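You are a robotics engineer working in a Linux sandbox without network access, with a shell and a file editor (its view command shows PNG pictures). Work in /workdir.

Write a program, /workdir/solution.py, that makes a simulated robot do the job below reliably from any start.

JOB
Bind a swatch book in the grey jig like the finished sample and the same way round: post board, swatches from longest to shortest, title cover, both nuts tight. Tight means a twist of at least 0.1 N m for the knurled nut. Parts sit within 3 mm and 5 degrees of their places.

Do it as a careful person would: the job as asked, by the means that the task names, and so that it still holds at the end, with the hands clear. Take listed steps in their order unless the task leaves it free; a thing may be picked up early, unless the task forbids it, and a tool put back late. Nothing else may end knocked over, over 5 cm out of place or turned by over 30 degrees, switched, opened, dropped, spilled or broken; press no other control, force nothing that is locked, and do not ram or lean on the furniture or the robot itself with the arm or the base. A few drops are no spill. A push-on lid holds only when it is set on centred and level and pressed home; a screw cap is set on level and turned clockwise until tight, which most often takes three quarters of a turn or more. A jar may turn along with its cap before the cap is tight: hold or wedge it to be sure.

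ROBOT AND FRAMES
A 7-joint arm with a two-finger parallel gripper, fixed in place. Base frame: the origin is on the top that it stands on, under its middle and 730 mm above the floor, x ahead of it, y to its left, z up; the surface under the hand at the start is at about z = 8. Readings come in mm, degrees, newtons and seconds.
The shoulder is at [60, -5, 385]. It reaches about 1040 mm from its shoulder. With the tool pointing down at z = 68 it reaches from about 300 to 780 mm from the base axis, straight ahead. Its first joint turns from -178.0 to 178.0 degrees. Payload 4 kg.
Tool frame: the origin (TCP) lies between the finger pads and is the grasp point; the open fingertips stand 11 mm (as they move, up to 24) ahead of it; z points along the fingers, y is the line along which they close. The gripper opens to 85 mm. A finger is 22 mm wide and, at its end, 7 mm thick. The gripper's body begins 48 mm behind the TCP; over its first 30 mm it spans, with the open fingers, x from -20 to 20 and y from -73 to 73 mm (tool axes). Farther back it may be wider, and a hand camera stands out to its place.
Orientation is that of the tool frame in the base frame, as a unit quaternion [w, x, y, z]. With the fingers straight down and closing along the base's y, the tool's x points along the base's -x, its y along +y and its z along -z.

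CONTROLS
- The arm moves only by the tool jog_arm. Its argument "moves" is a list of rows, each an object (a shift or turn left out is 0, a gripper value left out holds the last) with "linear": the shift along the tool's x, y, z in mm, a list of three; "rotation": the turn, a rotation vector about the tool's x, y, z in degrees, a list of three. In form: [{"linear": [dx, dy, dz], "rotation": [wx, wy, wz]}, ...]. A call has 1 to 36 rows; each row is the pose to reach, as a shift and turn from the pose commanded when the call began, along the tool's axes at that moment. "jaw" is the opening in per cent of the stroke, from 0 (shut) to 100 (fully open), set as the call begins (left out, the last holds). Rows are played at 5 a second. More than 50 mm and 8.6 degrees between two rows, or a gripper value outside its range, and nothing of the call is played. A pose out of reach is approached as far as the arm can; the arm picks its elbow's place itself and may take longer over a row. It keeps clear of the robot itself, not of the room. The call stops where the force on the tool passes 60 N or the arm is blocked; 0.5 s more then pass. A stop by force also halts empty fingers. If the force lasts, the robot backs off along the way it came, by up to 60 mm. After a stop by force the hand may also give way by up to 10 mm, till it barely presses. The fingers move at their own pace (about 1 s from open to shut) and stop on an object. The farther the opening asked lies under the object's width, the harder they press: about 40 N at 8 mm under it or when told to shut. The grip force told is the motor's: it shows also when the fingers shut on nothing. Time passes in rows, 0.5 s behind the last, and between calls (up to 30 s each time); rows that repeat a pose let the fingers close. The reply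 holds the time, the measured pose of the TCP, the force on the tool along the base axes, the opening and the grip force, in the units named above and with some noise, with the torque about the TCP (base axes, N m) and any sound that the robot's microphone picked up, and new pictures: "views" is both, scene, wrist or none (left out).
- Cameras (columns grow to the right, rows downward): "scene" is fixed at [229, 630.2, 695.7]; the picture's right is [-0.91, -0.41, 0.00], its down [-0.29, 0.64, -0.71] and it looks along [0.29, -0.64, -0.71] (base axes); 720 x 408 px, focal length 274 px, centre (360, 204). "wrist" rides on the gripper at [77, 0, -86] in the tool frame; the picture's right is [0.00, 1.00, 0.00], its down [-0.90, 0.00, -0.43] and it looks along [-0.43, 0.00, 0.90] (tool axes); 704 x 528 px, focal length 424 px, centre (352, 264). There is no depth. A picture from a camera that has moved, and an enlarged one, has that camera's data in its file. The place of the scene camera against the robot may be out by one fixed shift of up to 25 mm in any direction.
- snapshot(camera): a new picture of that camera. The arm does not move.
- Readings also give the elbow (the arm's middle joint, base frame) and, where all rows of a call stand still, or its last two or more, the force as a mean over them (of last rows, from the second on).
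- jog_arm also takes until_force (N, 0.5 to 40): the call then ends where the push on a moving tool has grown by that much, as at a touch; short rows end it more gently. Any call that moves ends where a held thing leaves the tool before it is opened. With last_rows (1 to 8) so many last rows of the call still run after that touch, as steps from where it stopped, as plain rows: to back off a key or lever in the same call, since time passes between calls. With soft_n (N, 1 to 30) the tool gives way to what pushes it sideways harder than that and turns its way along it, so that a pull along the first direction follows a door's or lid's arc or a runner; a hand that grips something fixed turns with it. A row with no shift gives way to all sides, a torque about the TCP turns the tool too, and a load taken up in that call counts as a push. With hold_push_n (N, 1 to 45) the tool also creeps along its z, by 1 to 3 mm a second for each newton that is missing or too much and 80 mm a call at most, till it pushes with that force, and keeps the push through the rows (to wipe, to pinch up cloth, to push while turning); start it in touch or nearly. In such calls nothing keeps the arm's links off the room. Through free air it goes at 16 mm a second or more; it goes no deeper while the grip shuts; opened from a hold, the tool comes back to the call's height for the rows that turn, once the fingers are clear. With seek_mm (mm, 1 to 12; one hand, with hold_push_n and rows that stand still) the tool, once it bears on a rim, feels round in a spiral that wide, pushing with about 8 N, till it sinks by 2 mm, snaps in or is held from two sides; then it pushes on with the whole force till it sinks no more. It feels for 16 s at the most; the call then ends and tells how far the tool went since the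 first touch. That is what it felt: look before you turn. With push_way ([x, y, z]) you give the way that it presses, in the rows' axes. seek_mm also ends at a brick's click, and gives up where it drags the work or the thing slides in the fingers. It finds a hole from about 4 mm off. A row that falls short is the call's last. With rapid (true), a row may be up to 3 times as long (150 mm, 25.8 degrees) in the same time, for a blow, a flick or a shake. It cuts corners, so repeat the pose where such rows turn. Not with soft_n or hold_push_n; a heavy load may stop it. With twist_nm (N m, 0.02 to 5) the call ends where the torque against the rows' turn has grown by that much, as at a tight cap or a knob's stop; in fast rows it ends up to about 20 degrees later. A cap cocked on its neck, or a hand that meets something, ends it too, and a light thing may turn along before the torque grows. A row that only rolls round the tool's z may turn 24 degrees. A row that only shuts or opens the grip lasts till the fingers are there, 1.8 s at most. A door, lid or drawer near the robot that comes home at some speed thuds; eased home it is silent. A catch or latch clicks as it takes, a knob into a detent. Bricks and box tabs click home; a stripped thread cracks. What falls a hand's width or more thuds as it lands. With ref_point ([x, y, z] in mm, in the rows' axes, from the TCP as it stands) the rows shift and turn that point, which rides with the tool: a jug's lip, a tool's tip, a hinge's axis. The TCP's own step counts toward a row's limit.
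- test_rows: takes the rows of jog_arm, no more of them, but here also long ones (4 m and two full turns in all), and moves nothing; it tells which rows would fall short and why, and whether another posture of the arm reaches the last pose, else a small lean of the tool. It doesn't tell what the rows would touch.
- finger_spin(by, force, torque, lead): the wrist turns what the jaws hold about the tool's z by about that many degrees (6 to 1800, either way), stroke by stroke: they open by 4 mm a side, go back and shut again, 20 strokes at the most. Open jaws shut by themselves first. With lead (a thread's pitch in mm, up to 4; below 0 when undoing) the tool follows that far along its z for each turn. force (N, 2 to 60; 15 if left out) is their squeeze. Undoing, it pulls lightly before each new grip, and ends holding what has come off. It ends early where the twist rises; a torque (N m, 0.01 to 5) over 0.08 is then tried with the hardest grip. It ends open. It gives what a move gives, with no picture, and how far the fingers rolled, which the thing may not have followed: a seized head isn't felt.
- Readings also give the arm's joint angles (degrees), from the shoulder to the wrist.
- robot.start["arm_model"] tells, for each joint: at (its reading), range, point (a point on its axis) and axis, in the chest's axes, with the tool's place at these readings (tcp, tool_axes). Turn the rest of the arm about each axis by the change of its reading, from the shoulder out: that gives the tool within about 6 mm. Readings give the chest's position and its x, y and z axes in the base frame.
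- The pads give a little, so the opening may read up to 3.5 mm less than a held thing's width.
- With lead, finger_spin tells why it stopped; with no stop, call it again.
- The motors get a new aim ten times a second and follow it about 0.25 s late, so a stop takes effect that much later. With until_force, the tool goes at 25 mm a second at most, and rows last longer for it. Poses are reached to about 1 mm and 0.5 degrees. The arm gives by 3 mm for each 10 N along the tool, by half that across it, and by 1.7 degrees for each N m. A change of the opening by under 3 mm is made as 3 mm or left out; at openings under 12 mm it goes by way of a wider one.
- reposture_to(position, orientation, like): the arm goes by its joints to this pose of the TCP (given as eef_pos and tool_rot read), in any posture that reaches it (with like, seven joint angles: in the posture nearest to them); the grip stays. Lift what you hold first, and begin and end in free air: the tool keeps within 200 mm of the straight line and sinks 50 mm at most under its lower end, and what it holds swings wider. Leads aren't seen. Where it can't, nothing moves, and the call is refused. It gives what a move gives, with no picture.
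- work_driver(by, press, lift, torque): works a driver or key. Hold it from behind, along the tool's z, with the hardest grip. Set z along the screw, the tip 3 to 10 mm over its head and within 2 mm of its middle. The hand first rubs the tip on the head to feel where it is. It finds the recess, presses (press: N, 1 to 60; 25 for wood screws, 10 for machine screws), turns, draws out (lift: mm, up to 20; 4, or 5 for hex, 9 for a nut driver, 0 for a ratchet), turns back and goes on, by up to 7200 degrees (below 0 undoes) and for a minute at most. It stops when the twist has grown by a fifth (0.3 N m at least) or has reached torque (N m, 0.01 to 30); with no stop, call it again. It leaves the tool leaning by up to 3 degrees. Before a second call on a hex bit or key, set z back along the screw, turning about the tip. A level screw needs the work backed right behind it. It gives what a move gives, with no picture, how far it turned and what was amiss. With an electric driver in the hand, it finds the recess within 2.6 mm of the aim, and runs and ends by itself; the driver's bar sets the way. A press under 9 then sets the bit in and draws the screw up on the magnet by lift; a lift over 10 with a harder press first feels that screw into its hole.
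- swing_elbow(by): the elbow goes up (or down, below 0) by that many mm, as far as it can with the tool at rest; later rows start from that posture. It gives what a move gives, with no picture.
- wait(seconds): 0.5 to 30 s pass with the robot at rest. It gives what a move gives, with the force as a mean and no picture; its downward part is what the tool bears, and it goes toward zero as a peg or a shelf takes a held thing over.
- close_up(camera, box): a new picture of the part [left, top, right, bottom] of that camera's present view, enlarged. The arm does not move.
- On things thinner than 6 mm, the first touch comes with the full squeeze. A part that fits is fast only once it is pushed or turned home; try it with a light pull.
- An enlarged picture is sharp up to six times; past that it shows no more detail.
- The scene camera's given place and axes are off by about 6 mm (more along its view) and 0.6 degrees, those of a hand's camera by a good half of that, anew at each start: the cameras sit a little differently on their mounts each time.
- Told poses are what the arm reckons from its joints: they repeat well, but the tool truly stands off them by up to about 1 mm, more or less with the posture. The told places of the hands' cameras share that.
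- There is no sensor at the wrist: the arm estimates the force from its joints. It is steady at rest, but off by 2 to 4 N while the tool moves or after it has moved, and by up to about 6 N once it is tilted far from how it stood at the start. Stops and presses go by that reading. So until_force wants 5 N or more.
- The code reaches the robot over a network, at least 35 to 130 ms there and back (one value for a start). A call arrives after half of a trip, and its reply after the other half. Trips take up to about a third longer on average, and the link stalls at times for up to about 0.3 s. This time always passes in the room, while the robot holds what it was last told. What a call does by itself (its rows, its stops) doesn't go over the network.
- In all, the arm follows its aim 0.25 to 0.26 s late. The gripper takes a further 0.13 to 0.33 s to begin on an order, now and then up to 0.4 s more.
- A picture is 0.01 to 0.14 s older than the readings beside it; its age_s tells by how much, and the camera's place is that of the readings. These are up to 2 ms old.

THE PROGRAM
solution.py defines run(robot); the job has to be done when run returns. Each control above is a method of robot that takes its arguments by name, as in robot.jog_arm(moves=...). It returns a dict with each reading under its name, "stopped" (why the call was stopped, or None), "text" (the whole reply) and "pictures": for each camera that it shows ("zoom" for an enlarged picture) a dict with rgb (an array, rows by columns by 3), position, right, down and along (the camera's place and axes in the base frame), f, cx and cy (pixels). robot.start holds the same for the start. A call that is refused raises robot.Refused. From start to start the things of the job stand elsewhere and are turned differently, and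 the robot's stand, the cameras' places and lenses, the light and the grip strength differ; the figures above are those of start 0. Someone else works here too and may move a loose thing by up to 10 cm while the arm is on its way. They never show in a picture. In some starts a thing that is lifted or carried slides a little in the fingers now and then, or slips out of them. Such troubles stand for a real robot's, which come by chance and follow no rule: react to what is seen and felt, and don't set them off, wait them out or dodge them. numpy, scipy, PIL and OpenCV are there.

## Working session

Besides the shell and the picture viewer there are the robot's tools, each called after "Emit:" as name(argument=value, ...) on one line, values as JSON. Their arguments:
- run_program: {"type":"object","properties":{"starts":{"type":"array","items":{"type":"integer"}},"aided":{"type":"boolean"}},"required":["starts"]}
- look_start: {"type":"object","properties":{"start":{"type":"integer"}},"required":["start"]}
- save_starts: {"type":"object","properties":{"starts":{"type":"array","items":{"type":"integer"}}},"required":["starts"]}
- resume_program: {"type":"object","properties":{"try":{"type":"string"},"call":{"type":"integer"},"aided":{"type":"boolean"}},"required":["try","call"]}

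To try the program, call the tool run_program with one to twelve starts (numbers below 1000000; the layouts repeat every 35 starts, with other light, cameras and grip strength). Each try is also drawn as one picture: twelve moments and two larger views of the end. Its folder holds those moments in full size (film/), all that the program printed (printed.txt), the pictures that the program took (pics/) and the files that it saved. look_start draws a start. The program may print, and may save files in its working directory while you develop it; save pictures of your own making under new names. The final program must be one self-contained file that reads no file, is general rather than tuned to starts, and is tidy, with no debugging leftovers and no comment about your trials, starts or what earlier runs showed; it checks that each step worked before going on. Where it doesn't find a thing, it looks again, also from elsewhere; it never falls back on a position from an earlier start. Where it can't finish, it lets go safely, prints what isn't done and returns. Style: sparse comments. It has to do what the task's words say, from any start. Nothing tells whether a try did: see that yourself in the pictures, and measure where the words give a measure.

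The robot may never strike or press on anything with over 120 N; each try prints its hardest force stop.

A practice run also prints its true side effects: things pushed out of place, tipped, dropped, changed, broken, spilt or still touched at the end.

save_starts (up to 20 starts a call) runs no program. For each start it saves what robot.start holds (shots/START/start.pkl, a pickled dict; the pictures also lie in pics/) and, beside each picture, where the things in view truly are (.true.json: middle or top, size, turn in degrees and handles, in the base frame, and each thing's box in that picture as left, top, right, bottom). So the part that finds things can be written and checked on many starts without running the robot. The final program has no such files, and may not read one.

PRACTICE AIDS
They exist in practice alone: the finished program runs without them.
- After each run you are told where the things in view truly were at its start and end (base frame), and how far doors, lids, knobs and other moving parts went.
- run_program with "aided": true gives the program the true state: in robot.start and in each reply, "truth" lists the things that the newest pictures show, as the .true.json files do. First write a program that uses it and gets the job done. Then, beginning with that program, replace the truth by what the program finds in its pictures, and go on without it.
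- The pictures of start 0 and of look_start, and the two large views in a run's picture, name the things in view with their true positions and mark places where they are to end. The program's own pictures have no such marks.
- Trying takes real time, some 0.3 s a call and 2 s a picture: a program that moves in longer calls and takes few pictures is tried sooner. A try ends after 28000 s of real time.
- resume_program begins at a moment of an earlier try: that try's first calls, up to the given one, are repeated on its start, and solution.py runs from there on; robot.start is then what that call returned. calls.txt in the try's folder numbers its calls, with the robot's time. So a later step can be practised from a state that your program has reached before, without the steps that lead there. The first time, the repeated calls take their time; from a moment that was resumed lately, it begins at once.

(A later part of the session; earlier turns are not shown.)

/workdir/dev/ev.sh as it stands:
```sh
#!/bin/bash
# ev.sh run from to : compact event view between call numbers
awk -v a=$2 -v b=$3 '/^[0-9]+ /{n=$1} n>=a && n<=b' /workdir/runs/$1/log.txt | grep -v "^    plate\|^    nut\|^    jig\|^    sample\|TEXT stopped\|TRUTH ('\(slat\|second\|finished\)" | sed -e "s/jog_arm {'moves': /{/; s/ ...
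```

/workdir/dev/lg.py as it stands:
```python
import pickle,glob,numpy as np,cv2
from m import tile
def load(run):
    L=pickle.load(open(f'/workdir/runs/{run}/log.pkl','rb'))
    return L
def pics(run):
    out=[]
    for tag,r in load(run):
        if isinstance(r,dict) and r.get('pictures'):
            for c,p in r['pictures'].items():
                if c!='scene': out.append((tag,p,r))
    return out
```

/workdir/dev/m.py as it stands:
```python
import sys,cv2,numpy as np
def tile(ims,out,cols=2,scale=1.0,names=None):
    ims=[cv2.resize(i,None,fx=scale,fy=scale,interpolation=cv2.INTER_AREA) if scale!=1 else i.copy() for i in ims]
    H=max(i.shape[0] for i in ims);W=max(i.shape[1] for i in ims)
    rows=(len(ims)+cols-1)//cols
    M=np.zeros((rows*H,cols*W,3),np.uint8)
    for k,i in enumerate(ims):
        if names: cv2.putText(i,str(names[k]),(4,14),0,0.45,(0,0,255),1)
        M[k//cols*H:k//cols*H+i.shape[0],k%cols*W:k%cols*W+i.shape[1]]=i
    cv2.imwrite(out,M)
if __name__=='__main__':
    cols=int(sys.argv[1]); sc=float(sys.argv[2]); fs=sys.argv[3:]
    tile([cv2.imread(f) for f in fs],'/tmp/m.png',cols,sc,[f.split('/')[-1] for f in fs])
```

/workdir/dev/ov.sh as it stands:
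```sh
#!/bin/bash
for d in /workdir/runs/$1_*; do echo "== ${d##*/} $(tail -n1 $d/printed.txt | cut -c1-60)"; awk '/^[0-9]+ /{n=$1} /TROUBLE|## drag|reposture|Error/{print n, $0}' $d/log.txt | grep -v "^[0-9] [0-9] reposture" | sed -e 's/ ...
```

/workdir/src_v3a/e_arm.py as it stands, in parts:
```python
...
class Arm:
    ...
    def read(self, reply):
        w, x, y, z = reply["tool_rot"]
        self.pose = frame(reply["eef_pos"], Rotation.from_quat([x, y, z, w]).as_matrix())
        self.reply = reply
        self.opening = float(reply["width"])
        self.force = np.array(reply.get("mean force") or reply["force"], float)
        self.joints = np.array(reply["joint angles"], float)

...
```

```bash
cd /workdir && cat dev/pv.py dev/lib.py dev/debug.py dev/t_jig.py; dev/ov.sh 018
```

```text
import sys,pickle,cv2,numpy as np
sys.path.insert(0,'/workdir/dev')
from m import tile
# pv.py cols scale run:call ...
cols,sc=int(sys.argv[1]),float(sys.argv[2]); ims=[];C={}
for a in sys.argv[3:]:
    run,n=a.split(':')
    if run not in C: C[run]=dict(pickle.load(open(f'/workdir/runs/{run}/pics.pkl','rb')))
    for k in n.split(','): ims.append((f'{run}:{k}',cv2.imdecode(C[run][int(k)]['pictures']['wrist']['rgb'],1)[:,:,::-1].copy()))
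tile([i for _,i in ims],'/tmp/m.png',cols,sc,[n for n,_ in ims])
import glob,sys,pickle,json,time,os
for f in sorted(glob.glob('/workdir/src/*.py')): exec(compile(open(f).read(),f,'exec'))
from lg import *
np.set_printoptions(suppress=True,linewidth=170,precision=2)
TOLD=frame((76.9,0,-85.9),np.array([[0,1,0],[-.9025,0,-.4307],[-.4307,0,.9025]]).T)
LN={int(v[0]):k for k,v in PLATES.items()}
def truth_poses(T):
    out={};nuts=[]
    for t in T:
        if 'size' not in t: continue
        L=int(t['size'][0]); c=t['centre']
        if t['name'] in('paper swatch','title cover','post board'): out[LN[L]]=flat(c[0],c[1],8,t['yaw']+180)@frame((L/2-47,0,0))
        if t['name']=='knurled nut': nuts.append(np.array(c[:2]))
        if t['name']=='finished sample': out['sample']=flat(c[0],c[1],25,t['yaw']+180)@frame((40,0,0))
    return out,nuts
def draw(v,items,scale=1):
    im=cv2.resize(v.rgb[:,:,::-1].astype(np.uint8),None,fx=scale,fy=scale,interpolation=cv2.INTER_CUBIC)
    for sh,T in items:
        p,_,w,_=sh.seen_from(apply(inv(T),v.eye),v.focal); P=apply(T,p); ok=v.shows(P)
        for u in (v.project(P)[ok]+.5)*scale-.5: cv2.circle(im,(int(round(u[0]*16)),int(round(u[1]*16))),10,(0,255,0),-1,cv2.LINE_AA,4)
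    cs,_=cv2.findContours((v.room>0).astype(np.uint8),cv2.RETR_LIST,cv2.CHAIN_APPROX_SIMPLE)
    cv2.drawContours(im,[c*scale for c in cs],-1,(0,255,255),1)
    return im
def show(T): return np.r_[T[:3,3],Rotation.from_matrix(T[:3,:3]).as_euler('xyz',degrees=True)]

NOTES=[]
def note(*a): NOTES.append(a)
def flush(pre='   '):
    for a in NOTES: print(pre,*a)
    NOTES.clear()
import re
def load_run(run):
    P=dict(pickle.load(open(f'/workdir/runs/{run}/pics.pkl','rb')))
    log=open(f'/workdir/runs/{run}/log.txt').read()
    def dec(n):
        p=dict(P[n]['pictures']['wrist']); p['rgb']=cv2.imdecode(p['rgb'],1); return p
    def tool(n):
        w,x,y,z=P[n]['tool_rot']; return frame(P[n]['eef_pos'],Rotation.from_quat([x,y,z,w]).as_matrix())
    ns=sorted(P)[:6]; M=[inv(tool(n))@camera_frame(P[n]['pictures']['wrist']) for n in ns]
    cam=Camera(nudged(M[0],np.median([offset(M[0],T) for T in M],0)))
    m=re.search(r'## cal \[(.*?)\]',log); c=np.array(m.group(1).split(),float)
    cam.correction=frame(c[:3],Rotation.from_euler('xyz',c[3:],degrees=True).as_matrix()); cam.calibrated=True
    view=lambda n: View(dec(n),P[n]['width'],cam)
    m=re.search(r'## jig \[(.*?)\] sample \[(.*?)\]',log)
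    pose=lambda s:(lambda c: frame(c[:3],Rotation.from_euler('xyz',c[3:],degrees=True).as_matrix()))(np.array(s.split(),float))
    return P,view,pose(m.group(1)),pose(m.group(2)),log
def say(*a): NOTES.append(('##',)+a)
import time as _time, pickle as _pickle
np.set_printoptions(suppress=True, linewidth=200, precision=2)
_OUT = open("log.txt", "w"); _PICS = []; _T0 = _time.time(); _N = [0]
def show(T): return None if T is None else np.r_[T[:3, 3], Rotation.from_matrix(T[:3, :3]).as_euler('xyz', degrees=True)]
def note(*a): print("   ", *a, file=_OUT, flush=True)
def say(*a): print("##", *a, file=_OUT, flush=True)
def keep(tag, obj): _PICS.append((tag, obj))
class Proxy:
    def __init__(s, robot): s._r = robot; s.start = robot.start; s.Refused = robot.Refused
    def __getattr__(s, name):
        f = getattr(s._r, name)
        def call(**kw):
            r = f(**kw); _N[0] += 1
            opt = {k: (len(v) if k == 'moves' else (round(v, 1) if isinstance(v, float) else v)) for k, v in kw.items() if k not in ('position', 'orientation', 'like')}
            if 'eef_pos' in r:
                print(_N[0], name, opt, 't', r['t'], r['eef_pos'], 'F', r['force'], 'M', r['ft_torque'], 'w', r['width'], r['gripper_force'], 'q', [round(q) for q in r['joint angles']], r['stopped'] or '', file=_OUT, flush=True)
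                known = ('t', 'eef_pos', 'tool_rot', 'force', 'mean force', 'ft_torque', 'width', 'gripper_force', 'joint angles', 'elbow', 'chest position', 'chest axes', "joints allow a turn about the tool's z of")
                extra = [l for l in r['text'].splitlines() if l.split(':')[0] not in known]
                if extra: print('      TEXT', ' | '.join(extra)[:600], file=_OUT, flush=True)
            else: print(_N[0], name, opt, r['text'][:600], file=_OUT, flush=True)
            if r.get('pictures'):
                q = dict(r); q['pictures'] = {c: {k: (cv2.imencode('.png', v)[1] if k == 'rgb' else v) for k, v in p.items()} for c, p in r['pictures'].items()}
                _PICS.append((_N[0], q))
                for t in r.get('truth', []) if isinstance(r.get('truth'), list) else []:
                    key = (t['name'], tuple(t.get('size', ()))); val = (t['centre'], t.get('yaw'), t.get('tilt'), t.get('foot_top_z'))
                    if val not in _SEEN.setdefault(key, []):
                        _SEEN[key] = _SEEN[key][-1 if 'nut' in key[0] else 99:] + [val]; print('      TRUTH', key, val, file=_OUT, flush=True)
            return r
        return call
_SEEN = {}
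_run = run
def run(robot):
    import traceback
    try: _run(Proxy(robot))
    except BaseException:
        traceback.print_exc(file=_OUT); print(traceback.format_exc()[-600:])
    finally:
        say('real', round(_time.time() - _T0)); _pickle.dump(_PICS, open('pics.pkl', 'wb'))
from lib import *
def say(*a): print('##',*a)
for d in sorted(glob.glob('/workdir/runs/01[456]_*')):
    run=os.path.basename(d)
    P,view,jig,sample,log=load_run(run)
    ns=sorted(P); views=[view(n) for n in ns[1:6]+ns[:1]]
    solids=sample_solids(sample)
    pose=lambda s:(lambda c: frame(c[:3],Rotation.from_euler('xyz',c[3:],degrees=True).as_matrix()))(np.array(s.split(),float))
    for name in PLATES:
        m=re.search(r'## %s \[(.*?)\]'%name,log)
        if m: T=pose(m.group(1)); solids+=SHAPES[name].solids(T)+SHAPES[name].rod_solids(T)
    t=time.time(); NOTES.clear()
    J=first_found(lambda vs: find_jig(vs,jig[:3,3]+(20,10,0),220,solids),views)
    # close view
    n=0;held=None
    for l in log.splitlines():
        m=re.match(r'(\d+) ',l)
        if m: n=int(m.group(1))
        m=re.match(r'## held post board \[(.*?)\]',l)
        if m: held=pose(m.group(1))
        if l.startswith('## jig') and held is not None: break
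    v=view(n); f=refit_jig(jig,[v],SHAPES[BOARD].solids(v.tool@inv(held))); f0=JigFit(jig,[v],SHAPES[BOARD].solids(v.tool@inv(held)),1.5)
    print(run,len(NOTES),NOTES[-1][1][[0,1,5]],NOTES[-1][3:],'%.1fs'%(time.time()-t),'close',show(f.pose)[[0,1,5]],round(f.quality,2),f.count('stop'),round(f0.quality,2))
== 018_start24 The swatch book is bound and both nuts are tight.
20 post board INJ;48 purple INJ;117 yellow INJ;168 pink INJ;264 1 INJ;
== 018_start26 The swatch book is bound and both nuts are tight.
37 purple INJ;41 drag [ 0. 85. 0.];96 green INJ;100 drag [-51.96 30. 0. ];136 yellow INJ;140 drag [ 0. 40. 0.];148 drag [ 0. 40. 0.];156 drag [ 0. 40. 0.];211 pink INJ;243 red INJ;276 title cover INJ;306 0 INJ;
== 018_start27 The swatch book is bound and both nuts are tight.
55 blue INJ;107 yellow INJ;160 pink INJ;192 red INJ;
== 018_start32 Stopped because the rows must be a list of 1 to 36 entries. 
35 purple INJ;46 purple SLIP 7:;97 green INJ;107 green the fingers missed the green;115 green the fingers missed the green;118 drag [-51.96 30. 0. ];154 yellow INJ;186 orange INJ;190 drag [-6.47 24.15 0. ];198 drag [-6.47 24.15 0. ];206 drag [-6.47 24.15 0. ];214 drag [-6.47 24.15 0. ];222 drag [ 0. 60. 0.];230 drag [-6.47 24.15 0. ];237 orange the orange cannot be reached;239 drag [-95.26 55. 0. ];242 orange the rows must be a list of 1 to 36 entries;245 drag [-95.26 55. 0. ];248 orange the rows must be a list of 1 to 36 entries;251 drag [-95.26 55. 0. ];254 orange the rows must be a list of 1 to 36 entries;257 drag [-95.26 55. 0. ];260 orange the rows must be a list of 1 to 36 entries;263 drag [-95.26 55. 0. ];266 orange the rows must be a list of 1 to 36 entries;269 drag [-95.26 55. 0. ];272 orange the rows must be a list of 1 to 36 entries;275 drag [-95.26 55. 0. ];278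 orange the rows must be a list of 1 to 36 entries;281 drag [-95.26 55. 0. ];284 orange the rows must be a list of 1 to 36 entries;
== 018_start33 Stopped because the green swatch cannot be reached. Not done
52 blue SLIP 5:;63 blue SLIP 7:;92 green SLIP 6:;106 green INJ;118 green the green is not to be seen;167 green the green cannot be reached;216 green the green cannot be reached;255 green the green is not to be seen;305 green the green cannot be reached;355 green the green cannot be reached;404 green the green cannot be reached;449 green the green cannot be reached;
== 018_start34 The swatch book is bound and both nuts are tight.
36 purple INJ;125 orange INJ;195 title cover INJ;204 title cover SLIP 5:;212 title cover SLIP 5:;220 title cover SLIP 5:;233 title cover SLIP 2:;
== 018_start35 The swatch book is bound and both nuts are tight.
33 purple INJ;122 orange INJ;155 pink INJ;159 drag [-12.5 21.65 0. ];175 pink SLIP 4:;255 1 the fingers missed the nut;271 1 INJ;287 1 INJ;309 1 SLIP 21:;323 1 the arm fell short;333 reposture;368 1 the arm fell short;379 reposture;431 reposture;
== 018_start36 The swatch book is bound and both nuts are tight.
19 post board INJ;47 purple SLIP 4:;59 purple INJ;129 yellow INJ;139 yellow SLIP 6:;189 pink INJ;221 red INJ;250 title cover SLIP 5:;281 0 INJ;292 0 something is in the way beside the nut;303 0 something is in the way beside the nut;312 0 SLIP 3: the force on the tool passed its limit at 64 N the readi;328 0 INJ;379 1 INJ;401 1 INJ;455 reposture;
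== 018_start37 The swatch book is bound and both nuts are tight.
18 post board SLIP 4:;48 purple INJ;81 blue INJ;130 yellow SLIP 8:;160 orange SLIP 6:;192 pink INJ;224 red INJ;228 drag [-82.1 22. 0. ];237 red the red has moved;312 1 SLIP 14:;328 1 INJ;
== 018_start38 The swatch book is bound and both nuts are tight.
169 title cover INJ;173 drag [ 0. 40. 0.];181 drag [ 0. 40. 0.];189 drag [ 0. 40. 0.];197 drag [ 0. 40. 0.];205 drag [ 0. 40. 0.];213 drag [ 0. 40. 0.];220 title cover the title cover cannot be reached;222 drag [ 0. 40. 0.];230 drag [ 0. 40. 0.];238 drag [ 0. 40. 0.];246 drag [73.61 42.5 0. ];254 drag [-73.61 42.5 0. ];262 drag [73.61 42.5 0. ];269 title cover the title cover cannot be reached;271 drag [73.61 42.5 0. ];279 drag [ 0. 25. 0.];287 drag [ 0. 25. 0.];295 drag [ 0. 25. 0.];303 drag [ 0. 25. 0.];311 drag [ 0. 25. 0.];318 title cover the title cover cannot be reached;320 drag [ 0. 25. 0.];
== 018_start39 Stopped because the rows must be a list of 1 to 36 entries. 
18 post board INJ;65 blue INJ;97 green INJ;101 drag [ 0. 60. 0.];109 drag [-110. 0. 0.];112 green the rows must be a list of 1 to 36 entries;115 drag [-110. 0. 0.];118 green the rows must be a list of 1 to 36 entries;121 drag [-110. 0. 0.];124 green the rows must be a list of 1 to 36 entries;127 drag [-110. 0. 0.];130 green the rows must be a list of 1 to 36 entries;133 drag [-110. 0. 0.];136 green the rows must be a list of 1 to 36 entries;139 drag [-110. 0. 0.];142 green the rows must be a list of 1 to 36 entries;145 drag [-110. 0. 0.];148 green the rows must be a list of 1 to 36 entries;151 drag [-110. 0. 0.];154 green the rows must be a list of 1 to 36 entries;157 drag [-110. 0. 0.];160 green the rows must be a list of 1 to 36 entries;
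== 018_start40 Stopped because the pictures do not agree with each other. N
16 the jig or the sample is not to be seen;19 reposture;25 the pictures do not agree with each other;28 reposture;40 the jig or the sample is not to be seen;43 reposture;49 the pictures do not agree with each other;52 reposture;64 the jig or the sample is not to be seen;67 reposture;79 the jig or the sample is not to be seen;82 reposture;94 the jig or the sample is not to be seen;97 reposture;103 the pictures do not agree with each other;106 reposture;118 the jig or the sample is not to be seen;121 reposture;127 the pictures do not agree with each other;
```

```bash
cd /workdir && grep -n "jig\|## cal" runs/018_start40/log.txt | head -50; ls runs/018_start40 runs/018_start40/pics | head -40
```

```text
113:## cal [ 0.03 -3.63 -1.95 -0.06 -0.02  0.07] 0.8844079375267029 27
132:    jig [529.65 140.01   0.72  -0.01   0.04  -0.06] 0.082 0.48 0.54
133:    jig [670.25 299.9   -1.83   0.03   0.07  93.1 ] 0.035 0.2 0.22
134:    jig [760.67 113.25   4.14   0.23  -0.03  95.52] 0.03 0.59 0.25
135:    jig [768.7   56.84  -0.74   0.03  -0.03  95.74] 0.03 0.61 0.25
136:    jig [529.56 140.02   0.63  -0.01   0.04  -0.07] 0.148 0.47 0.54
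137:    jig [529.56 140.02   0.62  -0.01   0.04  -0.07] 0.061 0.47 0.54
138:    jig [ 771.79 -106.99    2.27   -0.07   -0.01   -0.34] 0.047 0.21 0.22
139:    jig [527.36 198.46  -1.1   -0.02   0.06  89.83] 0.043 0.26 0.16
140:    jig [529.66 140.01   0.73  -0.02   0.03  -0.06] 0.18 0.48 0.54
141:    jig [529.56 140.02   0.64  -0.01   0.04  -0.07] 0.06 0.47 0.54
142:    jig [529.6  147.59   0.82  -0.12  -0.06 174.34] 0.043 0.21 0.26
143:    jig [ 554.28 -106.22    2.11   -0.06    0.     -0.29] 0.043 0.33 0.21
144:    jig [529.65 140.01   0.72  -0.01   0.04  -0.06] 0.143 0.48 0.54
145:    jig [529.56 140.02   0.64  -0.01   0.04  -0.07] 0.109 0.47 0.54
146:    jig [529.55 140.02   0.61  -0.01   0.04  -0.07] 0.05 0.47 0.55
147:    jig [562.13 339.46  -0.1   -0.03  -0.04   0.04] 0.045 0.34 0.2
148:    jig [529.66 140.01   0.72  -0.02   0.03  -0.06] 0.111 0.48 0.54
149:    jig [529.59 140.02   0.68  -0.01   0.03  -0.07] 0.063 0.48 0.54
150:    jig [674.6  105.4   -0.43  -0.06   0.   105.09] 0.035 0.17 0.15
151:    jig [760.7  113.27   4.12   0.22  -0.03  95.53] 0.035 0.58 0.25
152:    jig [529.65 140.01   0.73  -0.01   0.03  -0.06] 0.118 0.48 0.54
153:    jig [529.56 140.02   0.64  -0.01   0.04  -0.07] 0.047 0.48 0.54
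154:    jig [529.56 140.02   0.63  -0.01   0.04  -0.07] 0.04 0.47 0.54
155:    jig [536.43 232.21   0.56  -0.04   0.02 171.98] 0.036 0.22 0.14
190:    jig [529.66 139.97   0.28  -0.07   0.23  -0.06] 0.094 0.49 0.53
191:    jig [529.66 139.97   0.28  -0.07   0.23  -0.06] 0.06 0.49 0.53
192:    jig [529.65 140.02   0.2   -0.05  -0.18 179.26] 0.049 0.44 0.35
193:    jig [558.71 226.32  -0.47   0.01   0.07 163.  ] 0.048 0.19 0.16
194:    jig [529.66 139.97   0.28  -0.06   0.23  -0.06] 0.082 0.49 0.53
195:    jig [762.36 113.78   2.37   0.05  -0.08  95.61] 0.03 0.49 0.22
196:    jig [769.    56.58  -1.5   -0.05  -0.1   95.78] 0.03 0.54 0.24
197:    jig [665.59 300.52   0.26   0.07   0.01  91.43] 0.03 0.2 0.18
198:    jig [529.66 139.97   0.28  -0.07   0.23  -0.06] 0.148 0.49 0.53
199:    jig [529.66 139.97   0.28  -0.07   0.23  -0.06] 0.061 0.49 0.53
200:    jig [ 771.58 -107.66    3.23   -0.11   -0.02   -0.02] 0.047 0.23 0.28
201:    jig [527.38 198.99   0.77   0.    -0.01  89.87] 0.043 0.24 0.15
202:    jig [529.65 139.97   0.27  -0.07   0.23  -0.06] 0.18 0.49 0.53
203:    jig [529.66 139.97   0.28  -0.06   0.23  -0.06] 0.06 0.49 0.53
204:    jig [529.8  147.12   0.71  -0.11  -0.1  174.65] 0.043 0.2 0.26
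205:    jig [ 552.51 -108.3     0.13   -0.      0.01    0.1 ] 0.043 0.4 0.16
206:    jig [529.65 139.97   0.27  -0.07   0.23  -0.06] 0.143 0.49 0.53
207:    jig [529.66 139.97   0.28  -0.06   0.23  -0.06] 0.109 0.49 0.53
208:    jig [529.65 139.97   0.27  -0.07   0.23  -0.06] 0.05 0.49 0.53
209:    jig [562.71 338.48   1.32  -0.01   0.01  -0.11] 0.045 0.35 0.23
210:    jig [529.66 139.97   0.28  -0.07   0.23  -0.06] 0.111 0.49 0.53
211:    jig [529.64 139.97   0.25  -0.06   0.23  -0.06] 0.063 0.49 0.53
212:    jig [673.13 109.79   0.61  -0.02  -0.04 105.37] 0.035 0.17 0.13
213:    jig [762.36 113.76   2.41   0.06  -0.09  95.57] 0.035 0.49 0.22
248:    jig [529.73 139.95   0.15  -0.04   0.24  -0.08] 0.058 0.52 0.51
runs/018_start40:
calls.txt
film
film.png
log.txt
pics
pics.pkl
printed.txt
solution.py

runs/018_start40/pics:
000_scene.json
000_scene.png
000_wrist.json
000_wrist.png
008_wrist.json
008_wrist.png
009_wrist.json
009_wrist.png
011_wrist.json
011_wrist.png
012_wrist.json
012_wrist.png
014_wrist.json
014_wrist.png
015_wrist.json
015_wrist.png
017_wrist.json
017_wrist.png
019_wrist.json
019_wrist.png
021_wrist.json
021_wrist.png
023_wrist.json
023_wrist.png
025_wrist.json
025_wrist.png
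027_wrist.json
027_wrist.png
033_wrist.json
```

```bash
cd /workdir && python3 -c "
import pickle
print([k for k,_ in pickle.load(open('runs/018_start40/pics.pkl','rb'))][:16])" && python3 dev/pv.py 3 0.7 018_start40:5,6,7,8,9,10
```

```text
[5, 6, 7, 8, 9, 10, 11, 12, 13, 14, 15, 16, 20, 21, 22, 23]
```

View /tmp/m.png

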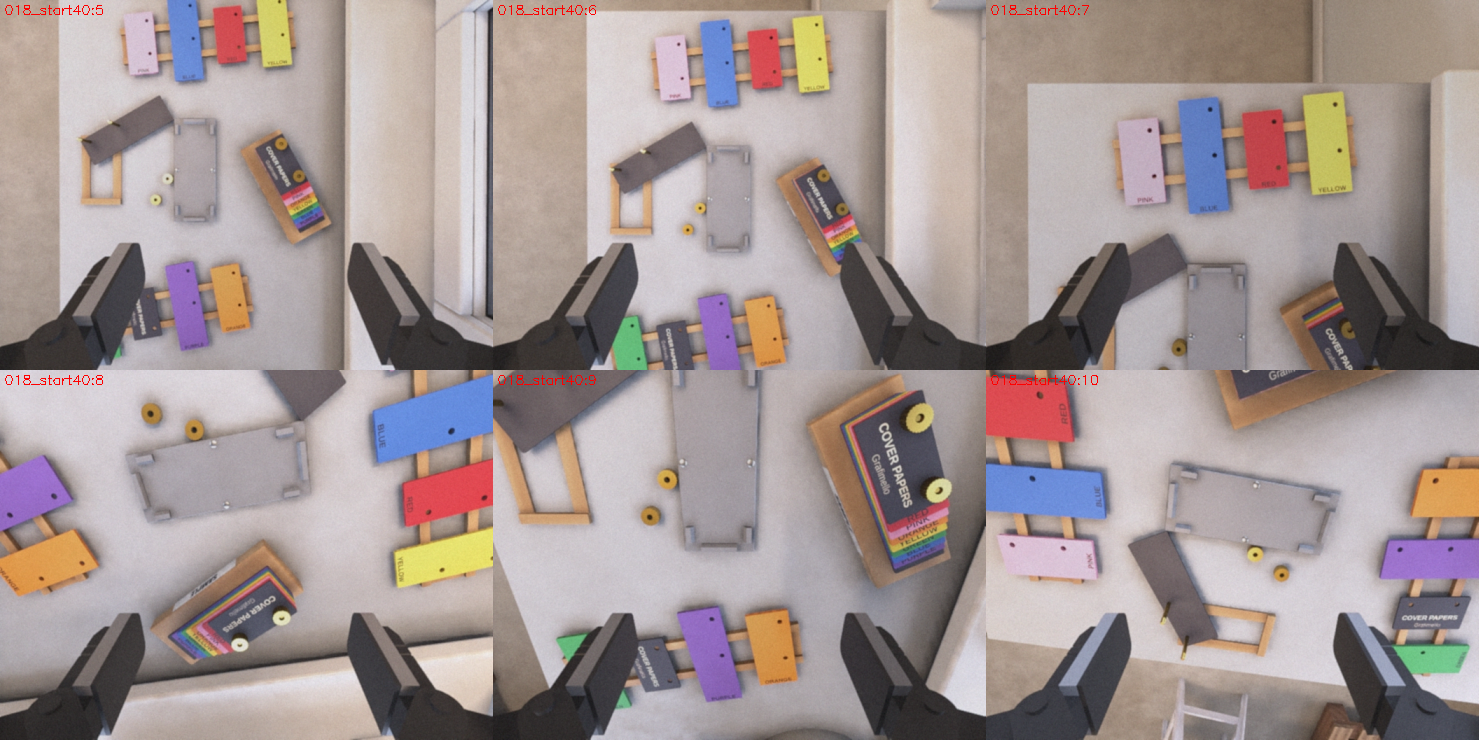

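```bash
cd /workdir && dev/ev.sh 018_start38 165 192 | head -70; dev/ev.sh 018_start38 318 345 | head -50
```

```text
165 {5, jaw: 56.9} [315.4, 211.9, 26] F [-1.1, -1.9, 1.1] w 54.1 17.7 
166 {6} [315.7, 212.3, 103.3] F [0.3, -0.4, 0.8] w 54.1 17.8 
167 {13, V} [540.9, 203.5, 102.4] F [-1.1, -1.3, 0.3] w 54.1 17.5 
 T ('title cover', (94, 54, 3)) ([540, 203, 86], 180, 0, [84, 87])
## held title cover [ -0.04 0.07 18.83 -179.99 -0.17 0.05] 0.86
## posts [ 0.51 0.44 0. 0. 0. -0.22] 0.85 [ 0.2 -0.1 -0. 0. -0. -0.04] 0.9 41
168 {2, jaw: 70.5} [556.4, 171.8, 96.2] F [0.5, -0.7, 0.4] w 59.8 0.0 
169 {3, jaw: 56.9} [556.4, 171.8, 96.2] F [0.5, -0.7, 0.5] w 47.9 0.1 
## TROUBLE ('title cover',) the arm stopped: INJECTED the held thing left the tool
170 {2} [555.8, 171.5, 116.8] F [0.6, -1.6, -0.3] w 47.9 0.0 
171 {1} [556.1, 172, 135.8] F [-0.5, -0.9, 1] w 47.9 0.0 
172 {6, jaw: 100, V} [535.9, 172.1, 230] F [-1.5, 0, 0.8] w 85.3 0.0 
 T ('post board', (174, 54, 46)) ([530, 140, 31], -180, 0, [8, 54])
 T ('paper swatch', (104, 54, 4)) ([566, 140, 40], -180, 0, [38, 42])
 T ('title cover', (94, 54, 3)) ([544, 187, 20], -180, 45, [0, 40])
## grip title cover [ -7.39 0. 19.29 180. -4. 0. ] 66.1
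173 {5, jaw: 77.5, V} [523.1, 186.7, 161.1] F [-0.1, -1, 1.1] w 66.0 0.1 
## hover title cover [545.58 186.17 18.8 -45.17 -0.05 0.02] 0.87
## grip title cover [ -7.39 0. 19.29 180. -4. 0. ] 63.0
## drag [545.58 188.3 44.6 180. 0. -8.47] [ 0. 40. 0.]
174 {6, jaw: 0.0} [545, 188, 161.7] F [-0.7, 0.2, 1.1] w 0.0 18.8 
175 {3} [545.7, 188.5, 76.5] F [0.1, -0.5, 2.3] w 0.0 18.5 
176 {23, uf: 6.0} [545.8, 189.5, 49.2] F [-0.2, 0.7, 1.8] w 0.0 18.3 stopped in row 18: force
177 {14, 'hold_push_n': 8} [546.2, 226.6, 24.2] F [-0.9, -5.3, 6.7] w 0.0 18.7 
178 {1} [545.2, 228, 51.3] F [0.7, -1.4, 0.3] w 0.0 18.5 
179 {3} [545.2, 229, 135] F [-1.1, -2.8, -0.7] w 0.0 18.3 
180 {6, jaw: 100, V} [525.6, 227.3, 230.5] F [-1.6, -1.2, 0.7] w 85.3 0.1 
 T ('post board', (174, 54, 46)) ([530, 140, 31], 180, 0, [8, 54])
 T ('paper swatch', (164, 54, 4)) ([535, 140, 13], -180, 0, [11, 15])
 T ('paper swatch', (144, 54, 4)) ([546, 140, 22], 180, 0, [20, 24])
 T ('paper swatch', (134, 54, 4)) ([551, 140, 26], 180, 0, [24, 29])
 T ('paper swatch', (124, 54, 4)) ([556, 140, 31], 180, 0, [29, 33])
 T ('paper swatch', (114, 54, 4)) ([561, 139, 35], 180, 0, [33, 38])
 T ('paper swatch', (104, 54, 4)) ([566, 139, 40], 180, 0, [38, 42])
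 T ('title cover', (94, 54, 3)) ([544, 188, 18], 180, 39, [0, 36])
## grip title cover [ 0. 0. 18.99 180. 0. 0. ] 69.7
181 {6, jaw: 77.5, V} [523.4, 188.3, 159.6] F [-0.4, -1, 1.8] w 66.0 0.1 
## hover title cover [545.15 187.36 16.55 -39.09 -0.14 -0.06] 0.82
## grip title cover [ 0. 0. 18.99 180. 0. 0. ] 68.5
## drag [545.14 189.25 42.56 180. 0. 21.64] [ 0. 40. 0.]
182 {8, jaw: 0.0} [545.1, 190.1, 159.3] F [-1.1, -1.6, 0.4] w 0.0 16.2 
183 {3} [545.9, 190.1, 75] F [-0.1, 0.5, 1.7] w 0.0 16.8 
184 {22, uf: 6.0} [546.2, 190.9, 48.2] F [-0.2, 1.2, 2.2] w 0.0 16.4 stopped in row 17: force
185 {14, 'hold_push_n': 8} [545.6, 227.7, 24.4] F [-1.5, -4.3, 6.3] w 0.0 16.4 
186 {1} [544.8, 229, 52.3] F [-1.5, -2.1, 1.2] w 0.0 16.2 
187 {3} [545.8, 229.5, 134.9] F [-0.8, -0.9, 0.3] w 0.0 16.8 
188 {7, jaw: 100, V} [526, 227.6, 230.3] F [0.4, -1.5, 0.4] w 85.3 0.1 
 T ('post board', (174, 54, 46)) ([530, 140, 31], -180, 0, [8, 54])
 T ('paper swatch', (124, 54, 4)) ([556, 140, 31], -180, 0, [29, 33])
 T ('paper swatch', (114, 54, 4)) ([561, 139, 35], -180, 0, [33, 38])
 T ('paper swatch', (104, 54, 4)) ([566, 139, 40], -180, 0, [38, 42])
 T ('title cover', (94, 54, 3)) ([544, 188, 18], -180, 38, [0, 36])
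## grip title cover [ 0. 0. 18.99 180. 0. 0. ] 72.4
189 {6, jaw: 77.5, V} [524.8, 188.7, 158.8] F [-1.1, -0.1, 0.5] w 66.3 0.1 
## hover title cover [545.26 187.67 16.63 -38.32 -0.13 0.19] 0.82
## grip title cover [ 0. 0. 18.99 180. 0. 0. ] 68.7
## drag [545.25 189.53 42.66 180. 0. 21.66] [ 0. 40. 0.]
190 {8, jaw: 0.0} [546.3, 189.4, 159.1] F [0.1, -1.7, -0.5] w 0.0 17.9 
191 {3} [546.4, 190.5, 74.6] F [-0.2, -0.8, 1.2] w 0.0 18.4 
192 {22, uf: 6.0} [546.7, 191.4, 47.6] F [0.4, -0.5, 1.5] w 0.0 19.0 stopped in row 17: force
318 {7, jaw: 100, V} [539.3, 232.4, 231] F [-0.5, -0.3, 0.2] w 85.3 0.1 
 T ('title cover', (94, 54, 3)) ([558, 208, 2], 180, 0, [0, 3])
## TROUBLE ('title cover',) the title cover cannot be reached
319 {2} [534.8, 231.9, 250.1] F [-2.3, -0.8, 0.3] w 85.3 0.1 
## grip title cover [ 0. 0. 18.99 180. 0. 0. ] 56.4
320 {6, jaw: 77.5, V} [537.7, 207.6, 142.7] F [-0.7, -1.5, 0.1] w 66.0 0.1 
## hover title cover [559.15 208.35 -0.99 -0.17 -0.13 -0.15] 0.8
## grip title cover [ 0. 0. 18.99 180. 0. 0. ] 57.4
## drag [559.15 208.36 25.69 180. 0. 22.96] [ 0. 25. 0.]
321 {8, jaw: 0.0} [559.6, 208.1, 142.5] F [0.9, -0.6, 0.8] w 0.0 18.2 
322 {3} [559.1, 208, 45] F [-1.4, -1.4, -0.5] w 0.0 19.0 
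323 {17, uf: 6.0} [560.1, 208.4, 27.5] F [-1.8, -1.6, 1.8] w 0.0 18.6 stopped in row 12: force
324 {9, 'hold_push_n': 8} [560.9, 231.4, 27.4] F [-1.8, -4.8, 7.7] w 0.0 12.9 
325 {1} [559.3, 233.1, 53.8] F [-0.4, -1.3, 0.7] w 0.0 18.5 
326 {3} [558.9, 233, 135.3] F [-0.1, -1.5, 0.7] w 0.0 18.3 
327 {7, jaw: 100, V} [539.1, 233.6, 230.2] F [-1, 0.1, 0.2] w 85.3 0.1 
 T ('title cover', (94, 54, 3)) ([559, 228, 2], 180, 0, [0, 3])
## grip title cover [ 0. 0. 18.99 180. 0. 0. ] 3.2
328 {6, jaw: 77.5, V} [559.9, 228.7, 142.2] F [0, 0.3, 0.9] w 66.3 0.1 
## hover title cover [560.42 228.62 -0.95 0.2 0.02 -0.38] 0.92
## grip title cover [ 0. 0. 18.99 180. 0. 0. ] 2.6
329 {6, jaw: 77.5, V} [560.5, 228.8, 41.2] F [-0.8, -0.6, 1.3] w 66.3 0.1 
## close title cover [560.15 228.29 -0.59 0.15 -0.07 -0.4 ] 0.8
330 {1} [560.7, 228.4, 32.1] F [-0.7, -1.8, 0.3] w 66.3 0.1 
331 {6, uf: 6.0} [559.8, 228.6, 17.8] F [-1.1, -2.3, 2.8] w 66.3 0.1 stopped in row 6: force
332 {1} [559.8, 228.8, 17.8] F [-1, -2.1, 2.2] w 66.3 0.2 
333 {5, jaw: 56.9} [560.2, 228.4, 20.8] F [-1.5, -0.7, 4.1] w 54.1 17.6 
334 {7} [559.5, 228.3, 103.6] F [0.3, -0.3, -0.1] w 54.1 17.9 
335 {5, V} [541.6, 203.4, 105.8] F [1.1, -1.3, -0.1] w 54.1 17.6 
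 T ('title cover', (94, 54, 3)) ([541, 203, 86], -180, 0, [85, 88])
## held title cover [ -0.09 0.07 21.36 -179.99 -0.22 0.06] 0.79
## posts [ 0.66 -0.98 0. 0. 0. 0.02] 0.88 [ 0.06 -0.66 -0. 0. -0. 0.06] 0.88 41
336 {4} [571.8, 140.3, 93.3] F [-0.5, -0.6, 1.4] w 54.1 17.8 
337 {4, V} [572, 139.9, 81.4] F [-1.4, -2, 0.5] w 54.1 18.7 
 T ('title cover', (94, 54, 3)) ([571, 140, 62], -180, 0, [60, 64])
## held title cover [ -0.11 0.08 21.26 179.92 -0.25 0.08] 0.75
338 {2} [571.1, 140.3, 78] F [-0.6, -1.4, 1.3] w 54.1 17.8 
339 {7, uf: 6.0} [571.8, 140, 68.9] F [0.9, -0.8, 0.6] w 54.1 17.7 
340 {4, V} [571.8, 139.9, 69.2] F [1, -0.9, 0.6] w 54.1 17.6 
 T ('post board', (174, 54, 46)) ([530, 140, 31], -180, 0, [8, 54])
 T ('paper swatch', (124, 54, 4)) ([556, 139, 31], -180, 0, [29, 33])
 T ('title cover', (94, 54, 3)) ([571, 140, 50], -180, 0, [49, 52])
## held title cover [ -0.14 0.07 21.32 179.91 -0.24 0.03] 0.76
## holes at [40.04 40.14] [ 0.32 -0.11 40.14 0.17 0.1 0.34]
341 {3, uf: 6.0} [572, 140.1, 63.3] F [0.9, -1.4, 1.1] w 54.1 18.2 
## left -0.5233480622175648
342 {4, jaw: 77.5} [572.1, 140.1, 63.3] F [0.9, -1.2, 1.1] w 66.3 0.1 
343 {2} [571.5, 140.1, 78.6] F [-0.5, -2.1, -0.2] w 66.3 0.0 
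344 {1} [571.9, 139.9, 100.4] F [-1.2, -1.5, 1.3] w 66.3 0.0 
345 {5, jaw: 100, V} [571.7, 140.9, 142.4] F [-0.7, -1.3, 1.7] w 85.3 0.1 
```

```bash
cd /workdir && python3 -c "
import pickle
print([k for k,_ in pickle.load(open('runs/018_start38/pics.pkl','rb')) if 165<k<345])"
```

```text
[167, 172, 173, 180, 181, 188, 189, 196, 197, 204, 205, 212, 213, 220, 222, 229, 230, 237, 238, 245, 246, 253, 254, 261, 262, 269, 271, 278, 279, 286, 287, 294, 295, 302, 303, 310, 311, 318, 320, 327, 328, 329, 335, 337, 340]
```

```bash
cd /workdir && python3 dev/pv.py 3 0.7 018_start38:173,222,246,254,271,295; dev/ev.sh 018_start38 196 320 | grep "title cover'\|drag\|hold_push" | cut -c1-110
```

```text
 T ('title cover', (94, 54, 3)) ([543, 190, 16], 180, 32, [0, 31])
## drag [544.91 191.74 40.15 180. 0. 21.9 ] [ 0. 40. 0.]
201 {14, 'hold_push_n': 8} [546.1, 229.5, 24.3] F [-1.2, -5.7, 7.4] w 0.0 19.3 
 T ('title cover', (94, 54, 3)) ([543, 191, 14], 180, 27, [0, 27])
## drag [544.83 192.16 38.01 180. 0. 21.95] [ 0. 40. 0.]
209 {14, 'hold_push_n': 8} [545.9, 231.1, 24.3] F [-1.1, -2.6, 5] w 0.0 17.7 
 T ('title cover', (94, 54, 3)) ([543, 191, 13], -180, 27, [0, 27])
## drag [544.69 192.09 37.67 180. 0. 21.95] [ 0. 40. 0.]
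217 {14, 'hold_push_n': 8} [544.9, 231.3, 24.3] F [-0.9, -2, 3.8] w 0.0 15.3 
 T ('title cover', (94, 54, 3)) ([543, 194, 7], 180, 11, [0, 14])
## TROUBLE ('title cover',) the title cover cannot be reached
## drag [544.45 194.52 32.33 180. 0. 22.2 ] [ 0. 40. 0.]
226 {14, 'hold_push_n': 8} [544.5, 233, 24.2] F [-1.1, -1.4, 3.7] w 0.0 17.8 
 T ('title cover', (94, 54, 3)) ([543, 194, 7], -180, 11, [0, 14])
## drag [544.51 194.37 32.35 180. 0. 22.18] [ 0. 40. 0.]
234 {14, 'hold_push_n': 8} [544.4, 233.2, 24.7] F [0.7, -0.6, 3] w 0.0 16.3 
 T ('title cover', (94, 54, 3)) ([543, 194, 7], 180, 11, [0, 14])
## drag [544.72 194.61 32.24 180. 0. 22.2 ] [ 0. 40. 0.]
242 {14, 'hold_push_n': 8} [544.9, 232.9, 24.7] F [-0.4, -1.5, 1.6] w 0.0 18.3 
 T ('title cover', (94, 54, 3)) ([543, 195, 7], 180, 11, [0, 13])
## drag [544.52 196.09 31.25 180. 0. 22.36] [73.61 42.5 0. ]
250 {29, 'hold_push_n': 8} [618.3, 236.8, 24.6] F [-4.2, -3.2, 6.7] w 0.0 14.9 
 T ('title cover', (94, 54, 3)) ([550, 200, 6], 179, 10, [0, 12])
## drag [551.73 200.58 30.95 180. 0. 22.51] [-73.61 42.5 0. ]
258 {29, 'hold_push_n': 8} [481.5, 241.4, 24.5] F [3.4, -4.7, 8.5] w 0.0 19.0 
 T ('title cover', (94, 54, 3)) ([546, 201, 6], 179, 9, [0, 12])
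## drag [547.65 201.27 30.65 180. 0. 22.74] [73.61 42.5 0. ]
266 {29, 'hold_push_n': 8} [621.1, 243.2, 24.4] F [-4.5, -3.3, 4.2] w 0.0 19.1 
 T ('title cover', (94, 54, 3)) ([553, 204, 6], -180, 9, [0, 11])
## TROUBLE ('title cover',) the title cover cannot be reached
## drag [554.06 204.34 30.71 180. 0. 22.78] [73.61 42.5 0. ]
275 {29, 'hold_push_n': 8} [626.7, 246.2, 24.6] F [-4.4, -1.6, 7.7] w 0.0 18.3 
 T ('title cover', (94, 54, 3)) ([558, 206, 6], -180, 9, [0, 11])
## drag [559.11 206.77 31.22 180. 0. 22.81] [ 0. 25. 0.]
283 {9, 'hold_push_n': 8} [559.9, 230.3, 28.5] F [-0.1, -4.1, 5.3] w 0.0 17.9 
## drag [559.33 207.07 30.36 180. 0. 22.83] [ 0. 25. 0.]
291 {9, 'hold_push_n': 8} [561.8, 229.7, 28.4] F [-0.6, -4.4, 6.6] w 0.0 18.1 
 T ('title cover', (94, 54, 3)) ([558, 207, 6], -180, 9, [0, 11])
## drag [559.25 207.43 29.85 180. 0. 22.87] [ 0. 25. 0.]
299 {9, 'hold_push_n': 8} [560.1, 231.6, 28.4] F [-0.4, -4.1, 5.5] w 0.0 15.6 
## drag [559.35 207.44 30.21 180. 0. 22.87] [ 0. 25. 0.]
307 {9, 'hold_push_n': 8} [560.1, 230.8, 28.4] F [0.3, -2.5, 6.3] w 0.0 17.6 
## drag [559.15 207.78 29.91 180. 0. 22.91] [ 0. 25. 0.]
315 {9, 'hold_push_n': 8} [559.8, 232.2, 27.2] F [-0.7, -2.7, 5.5] w 0.0 13.7 
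 T ('title cover', (94, 54, 3)) ([558, 208, 2], 180, 0, [0, 3])
## TROUBLE ('title cover',) the title cover cannot be reached
## drag [559.15 208.36 25.69 180. 0. 22.96] [ 0. 25. 0.]
```

View /tmp/m.png

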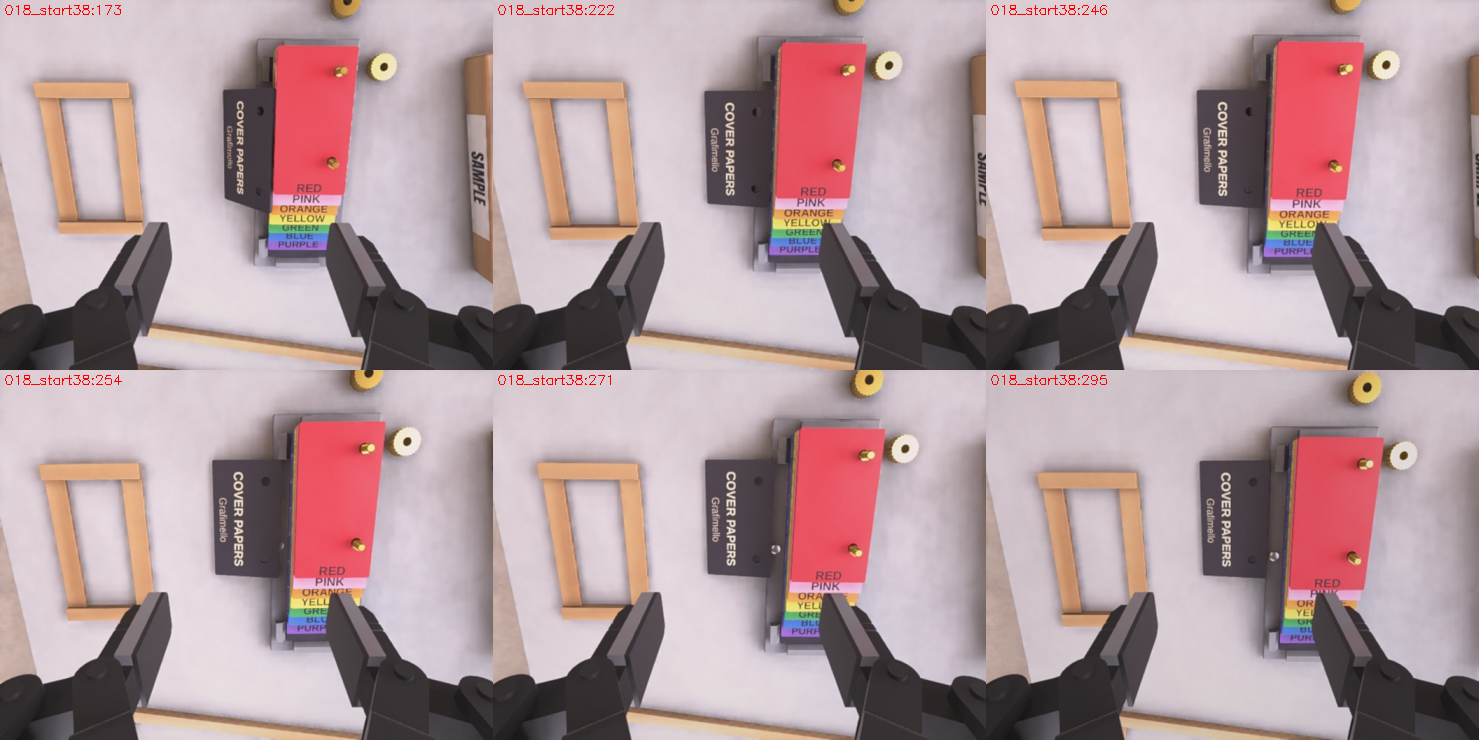

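```bash
cd /workdir && cat > dev/t_drags.py <<'EOF'
import re,glob,sys,numpy as np
np.set_printoptions(suppress=True,precision=0,linewidth=200)
for d in sorted(glob.glob('/workdir/runs/%s_*'%sys.argv[1])):
    L=open(d+'/log.txt').read().splitlines(); last=None; pend=None; n=0
    for l in L:
        m=re.match(r'(\d+) ',l)
        if m: n=int(m.group(1))
        m=re.match(r'## hover (.*?) \[(.*?)\]',l)
        if m and m.group(1)!='nut':
            p=np.array(m.group(2).split(),float)
            if pend and pend[5] is not None: print(d[-11:],pend[0],m.group(1)[:6],'at',pend[1],'ask',pend[2][:2],'got',(p-pend[1])[[0,1,3,4,5]],'F',pend[5])
            pend=None; last=p
        m=re.match(r'## drag \[(.*?)\] \[(.*?)\]',l)
        if m: pend=[n,last,np.array(m.group(2).split(),float),None,None,None]
        if pend and 'hold_push_n' in l: pend[5]=re.search(r'F (\[.*?\])',l).group(1)
EOF
python3 dev/t_drags.py '01[678]' | grep -v start38 | cut -c1-170
```

```text
016_start15 242 red sw at [555. -86.   7.  13.  -0.   2.] ask [-79.  33.] got [-56.  29.   1.   1.  14.] F [2.8, 0.0, 9.1]
016_start15 250 red sw at [499. -57.   6.  14.   0.  16.] ask [-23. -10.] got [-7. -3. -1.  0.  0.] F [3.0, 3.8, 7.7]
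016_start15 258 red sw at [492. -59.   5.  13.   0.  16.] ask [-25.   0.] got [-19.   0.  -0.  -0.   3.] F [3.7, 1.6, 12.8]
016_start15 266 red sw at [473. -59.   5.  13.   0.  20.] ask [ 23. -10.] got [ 0. -0. -0. -0. -0.] F [-4.0, 1.9, 7.9]
016_start15 298 red sw at [473. -57.   7.  13.  -0.  19.] ask [ 23. -10.] got [-0. -0. -0.  0. -0.] F [-1.0, 0.9, 5.8]
016_start19 134 orange at [491. 195.   5. -11.  -0.  -0.] ask [42. 42.] got [34. 35. 11. -0. -3.] F [-2.6, -3.2, 8.3]
016_start20 183 pink s at [491. 145.   5. -10.   0.   1.] ask [ 0. 40.] got [ 4. 30. 10. -0.  6.] F [0.0, -1.5, 8.6]
016_start22 62 purple at [522. 217.   0.   0.  -0.   1.] ask [-18.  18.] got [-16.  16.  -0.  -0.  -1.] F [3.3, -1.4, 7.8]
017_start15 110 yellow at [536. -87.   6.  13.   0.   0.] ask [-55.  23.] got [-43.  13.  -2.  -2. -11.] F [1.9, -1.2, 8.9]
017_start15 151 orange at [544. -86.   1.  -0.  -0.   0.] ask [-79. -33.] got [-38.  -8.  -0.   0.  -0.] F [10.1, 12.6, 7.7]
017_start15 159 orange at [506. -93.   1.  -0.  -0.  -0.] ask [-28.  28.] got [-26.  25.   0.   0.  -2.] F [1.4, -0.7, 7.2]
017_start27 174 pink s at [553. 128.  21. -50.  -0.   1.] ask [-23.  10.] got [-3. -3. -3.  0.  1.] F [0.6, -1.0, 0.1]
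017_start27 195 pink s at [550. 125.  22. -53.  -0.   1.] ask [18. 18.] got [ 0. -1. -1.  0. -1.] F [-1.7, -2.3, 0.6]
017_start31 210 red sw at [541. 213.  -0.  -0.  -0.   1.] ask [-10.  23.] got [-9. 22. -0.  0.  0.] F [0.9, -1.9, 6.7]
017_start32 215 pink s at [532. 210.   1.   0.  -0.   0.] ask [15. 37.] got [ 15.  29.   0.   0. -13.] F [-1.6, -4.1, 9.3]
017_start32 245 pink s at [547. 236.   1.  -1.  -2. -11.] ask [-18.  18.] got [-17.  17.   1.   2.  -2.] F [-1.2, -0.3, 7.5]
017_start32 267 pink s at [529. 254.   0.  -0.  -0. -13.] ask [-18.  18.] got [-18.  18.   0.  -0.   0.] F [1.6, -3.3, 8.6]
018_start26 41 purple at [567. 147.  30. -43.  -0.   0.] ask [ 0. 85.] got [-0.  0.  2.  0. -0.] F [1.4, -6.1, 7.8]
018_start26 100 green  at [554. 211.   0.  -0.  -0.   1.] ask [-52.  30.] got [-118.   38.    0.    0.   -3.] F [1.8, -1.2, 7.0]
018_start26 140 yellow at [550. 185.  15. -31.  -0.  -0.] ask [ 0. 40.] got [-0.  3.  3.  0.  0.] F [0.0, -1.3, -0.4]
018_start26 148 yellow at [549. 187.  14. -29.  -0.   0.] ask [ 0. 40.] got [ 0.  2.  1. -0.  0.] F [0.6, -0.7, 0.5]
018_start26 156 yellow at [550. 189.  13. -27.  -0.   1.] ask [ 0. 40.] got [ 2. 31. 27. -0. -9.] F [0.7, -4.7, 6.0]
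018_start32 118 green  at [541. 205.   4.  -9.  -0.   0.] ask [-52.  30.] got [-41.  25.   8.  -0.  -2.] F [-1.2, -0.6, 7.6]
018_start32 190 orange at [550. 184.  17. -38.  -0.  -0.] ask [-6. 24.] got [ 0.  2.  3. -0.  1.] F [-0.3, -0.3, 0.2]
018_start32 198 orange at [550. 186.  16. -35.  -0.   1.] ask [-6. 24.] got [-1.  1.  1.  0.  0.] F [-0.3, 0.1, 4.0]
018_start32 206 orange at [549. 187.  15. -34.  -0.   1.] ask [-6. 24.] got [-0.  0.  0. -0.  0.] F [-0.6, -1.3, 2.1]
018_start32 214 orange at [549. 187.  15. -34.  -0.   1.] ask [-6. 24.] got [-1.  1.  1.  0.  0.] F [-0.9, -0.7, 0.4]
018_start32 222 orange at [548. 188.  13. -33.   0.   1.] ask [ 0. 60.] got [ 1.  0.  0. -0. -0.] F [-1.6, -4.6, 6.0]
018_start32 230 orange at [549. 188.  15. -33.  -0.   1.] ask [-6. 24.] got [-1.  4. 16.  0. -1.] F [-1.0, -1.5, 5.3]
018_start35 159 pink s at [533. 118.   1.   0.  -0.  -0.] ask [-12.  22.] got [-12.  19.  -0.   0.  -4.] F [1.4, -5.1, 7.2]
018_start37 228 red sw at [550. 218.   0.  -0.  -0.   1.] ask [-82.  22.] got [-77.  22.   0.  -0.   0.] F [5.7, -2.5, 7.9]
018_start39 101 green  at [549. 184.  12. -26.  -0.  -0.] ask [ 0. 60.] got [ 4. 49. 26. -0. -3.] F [0.2, -2.5, 8.6]
```

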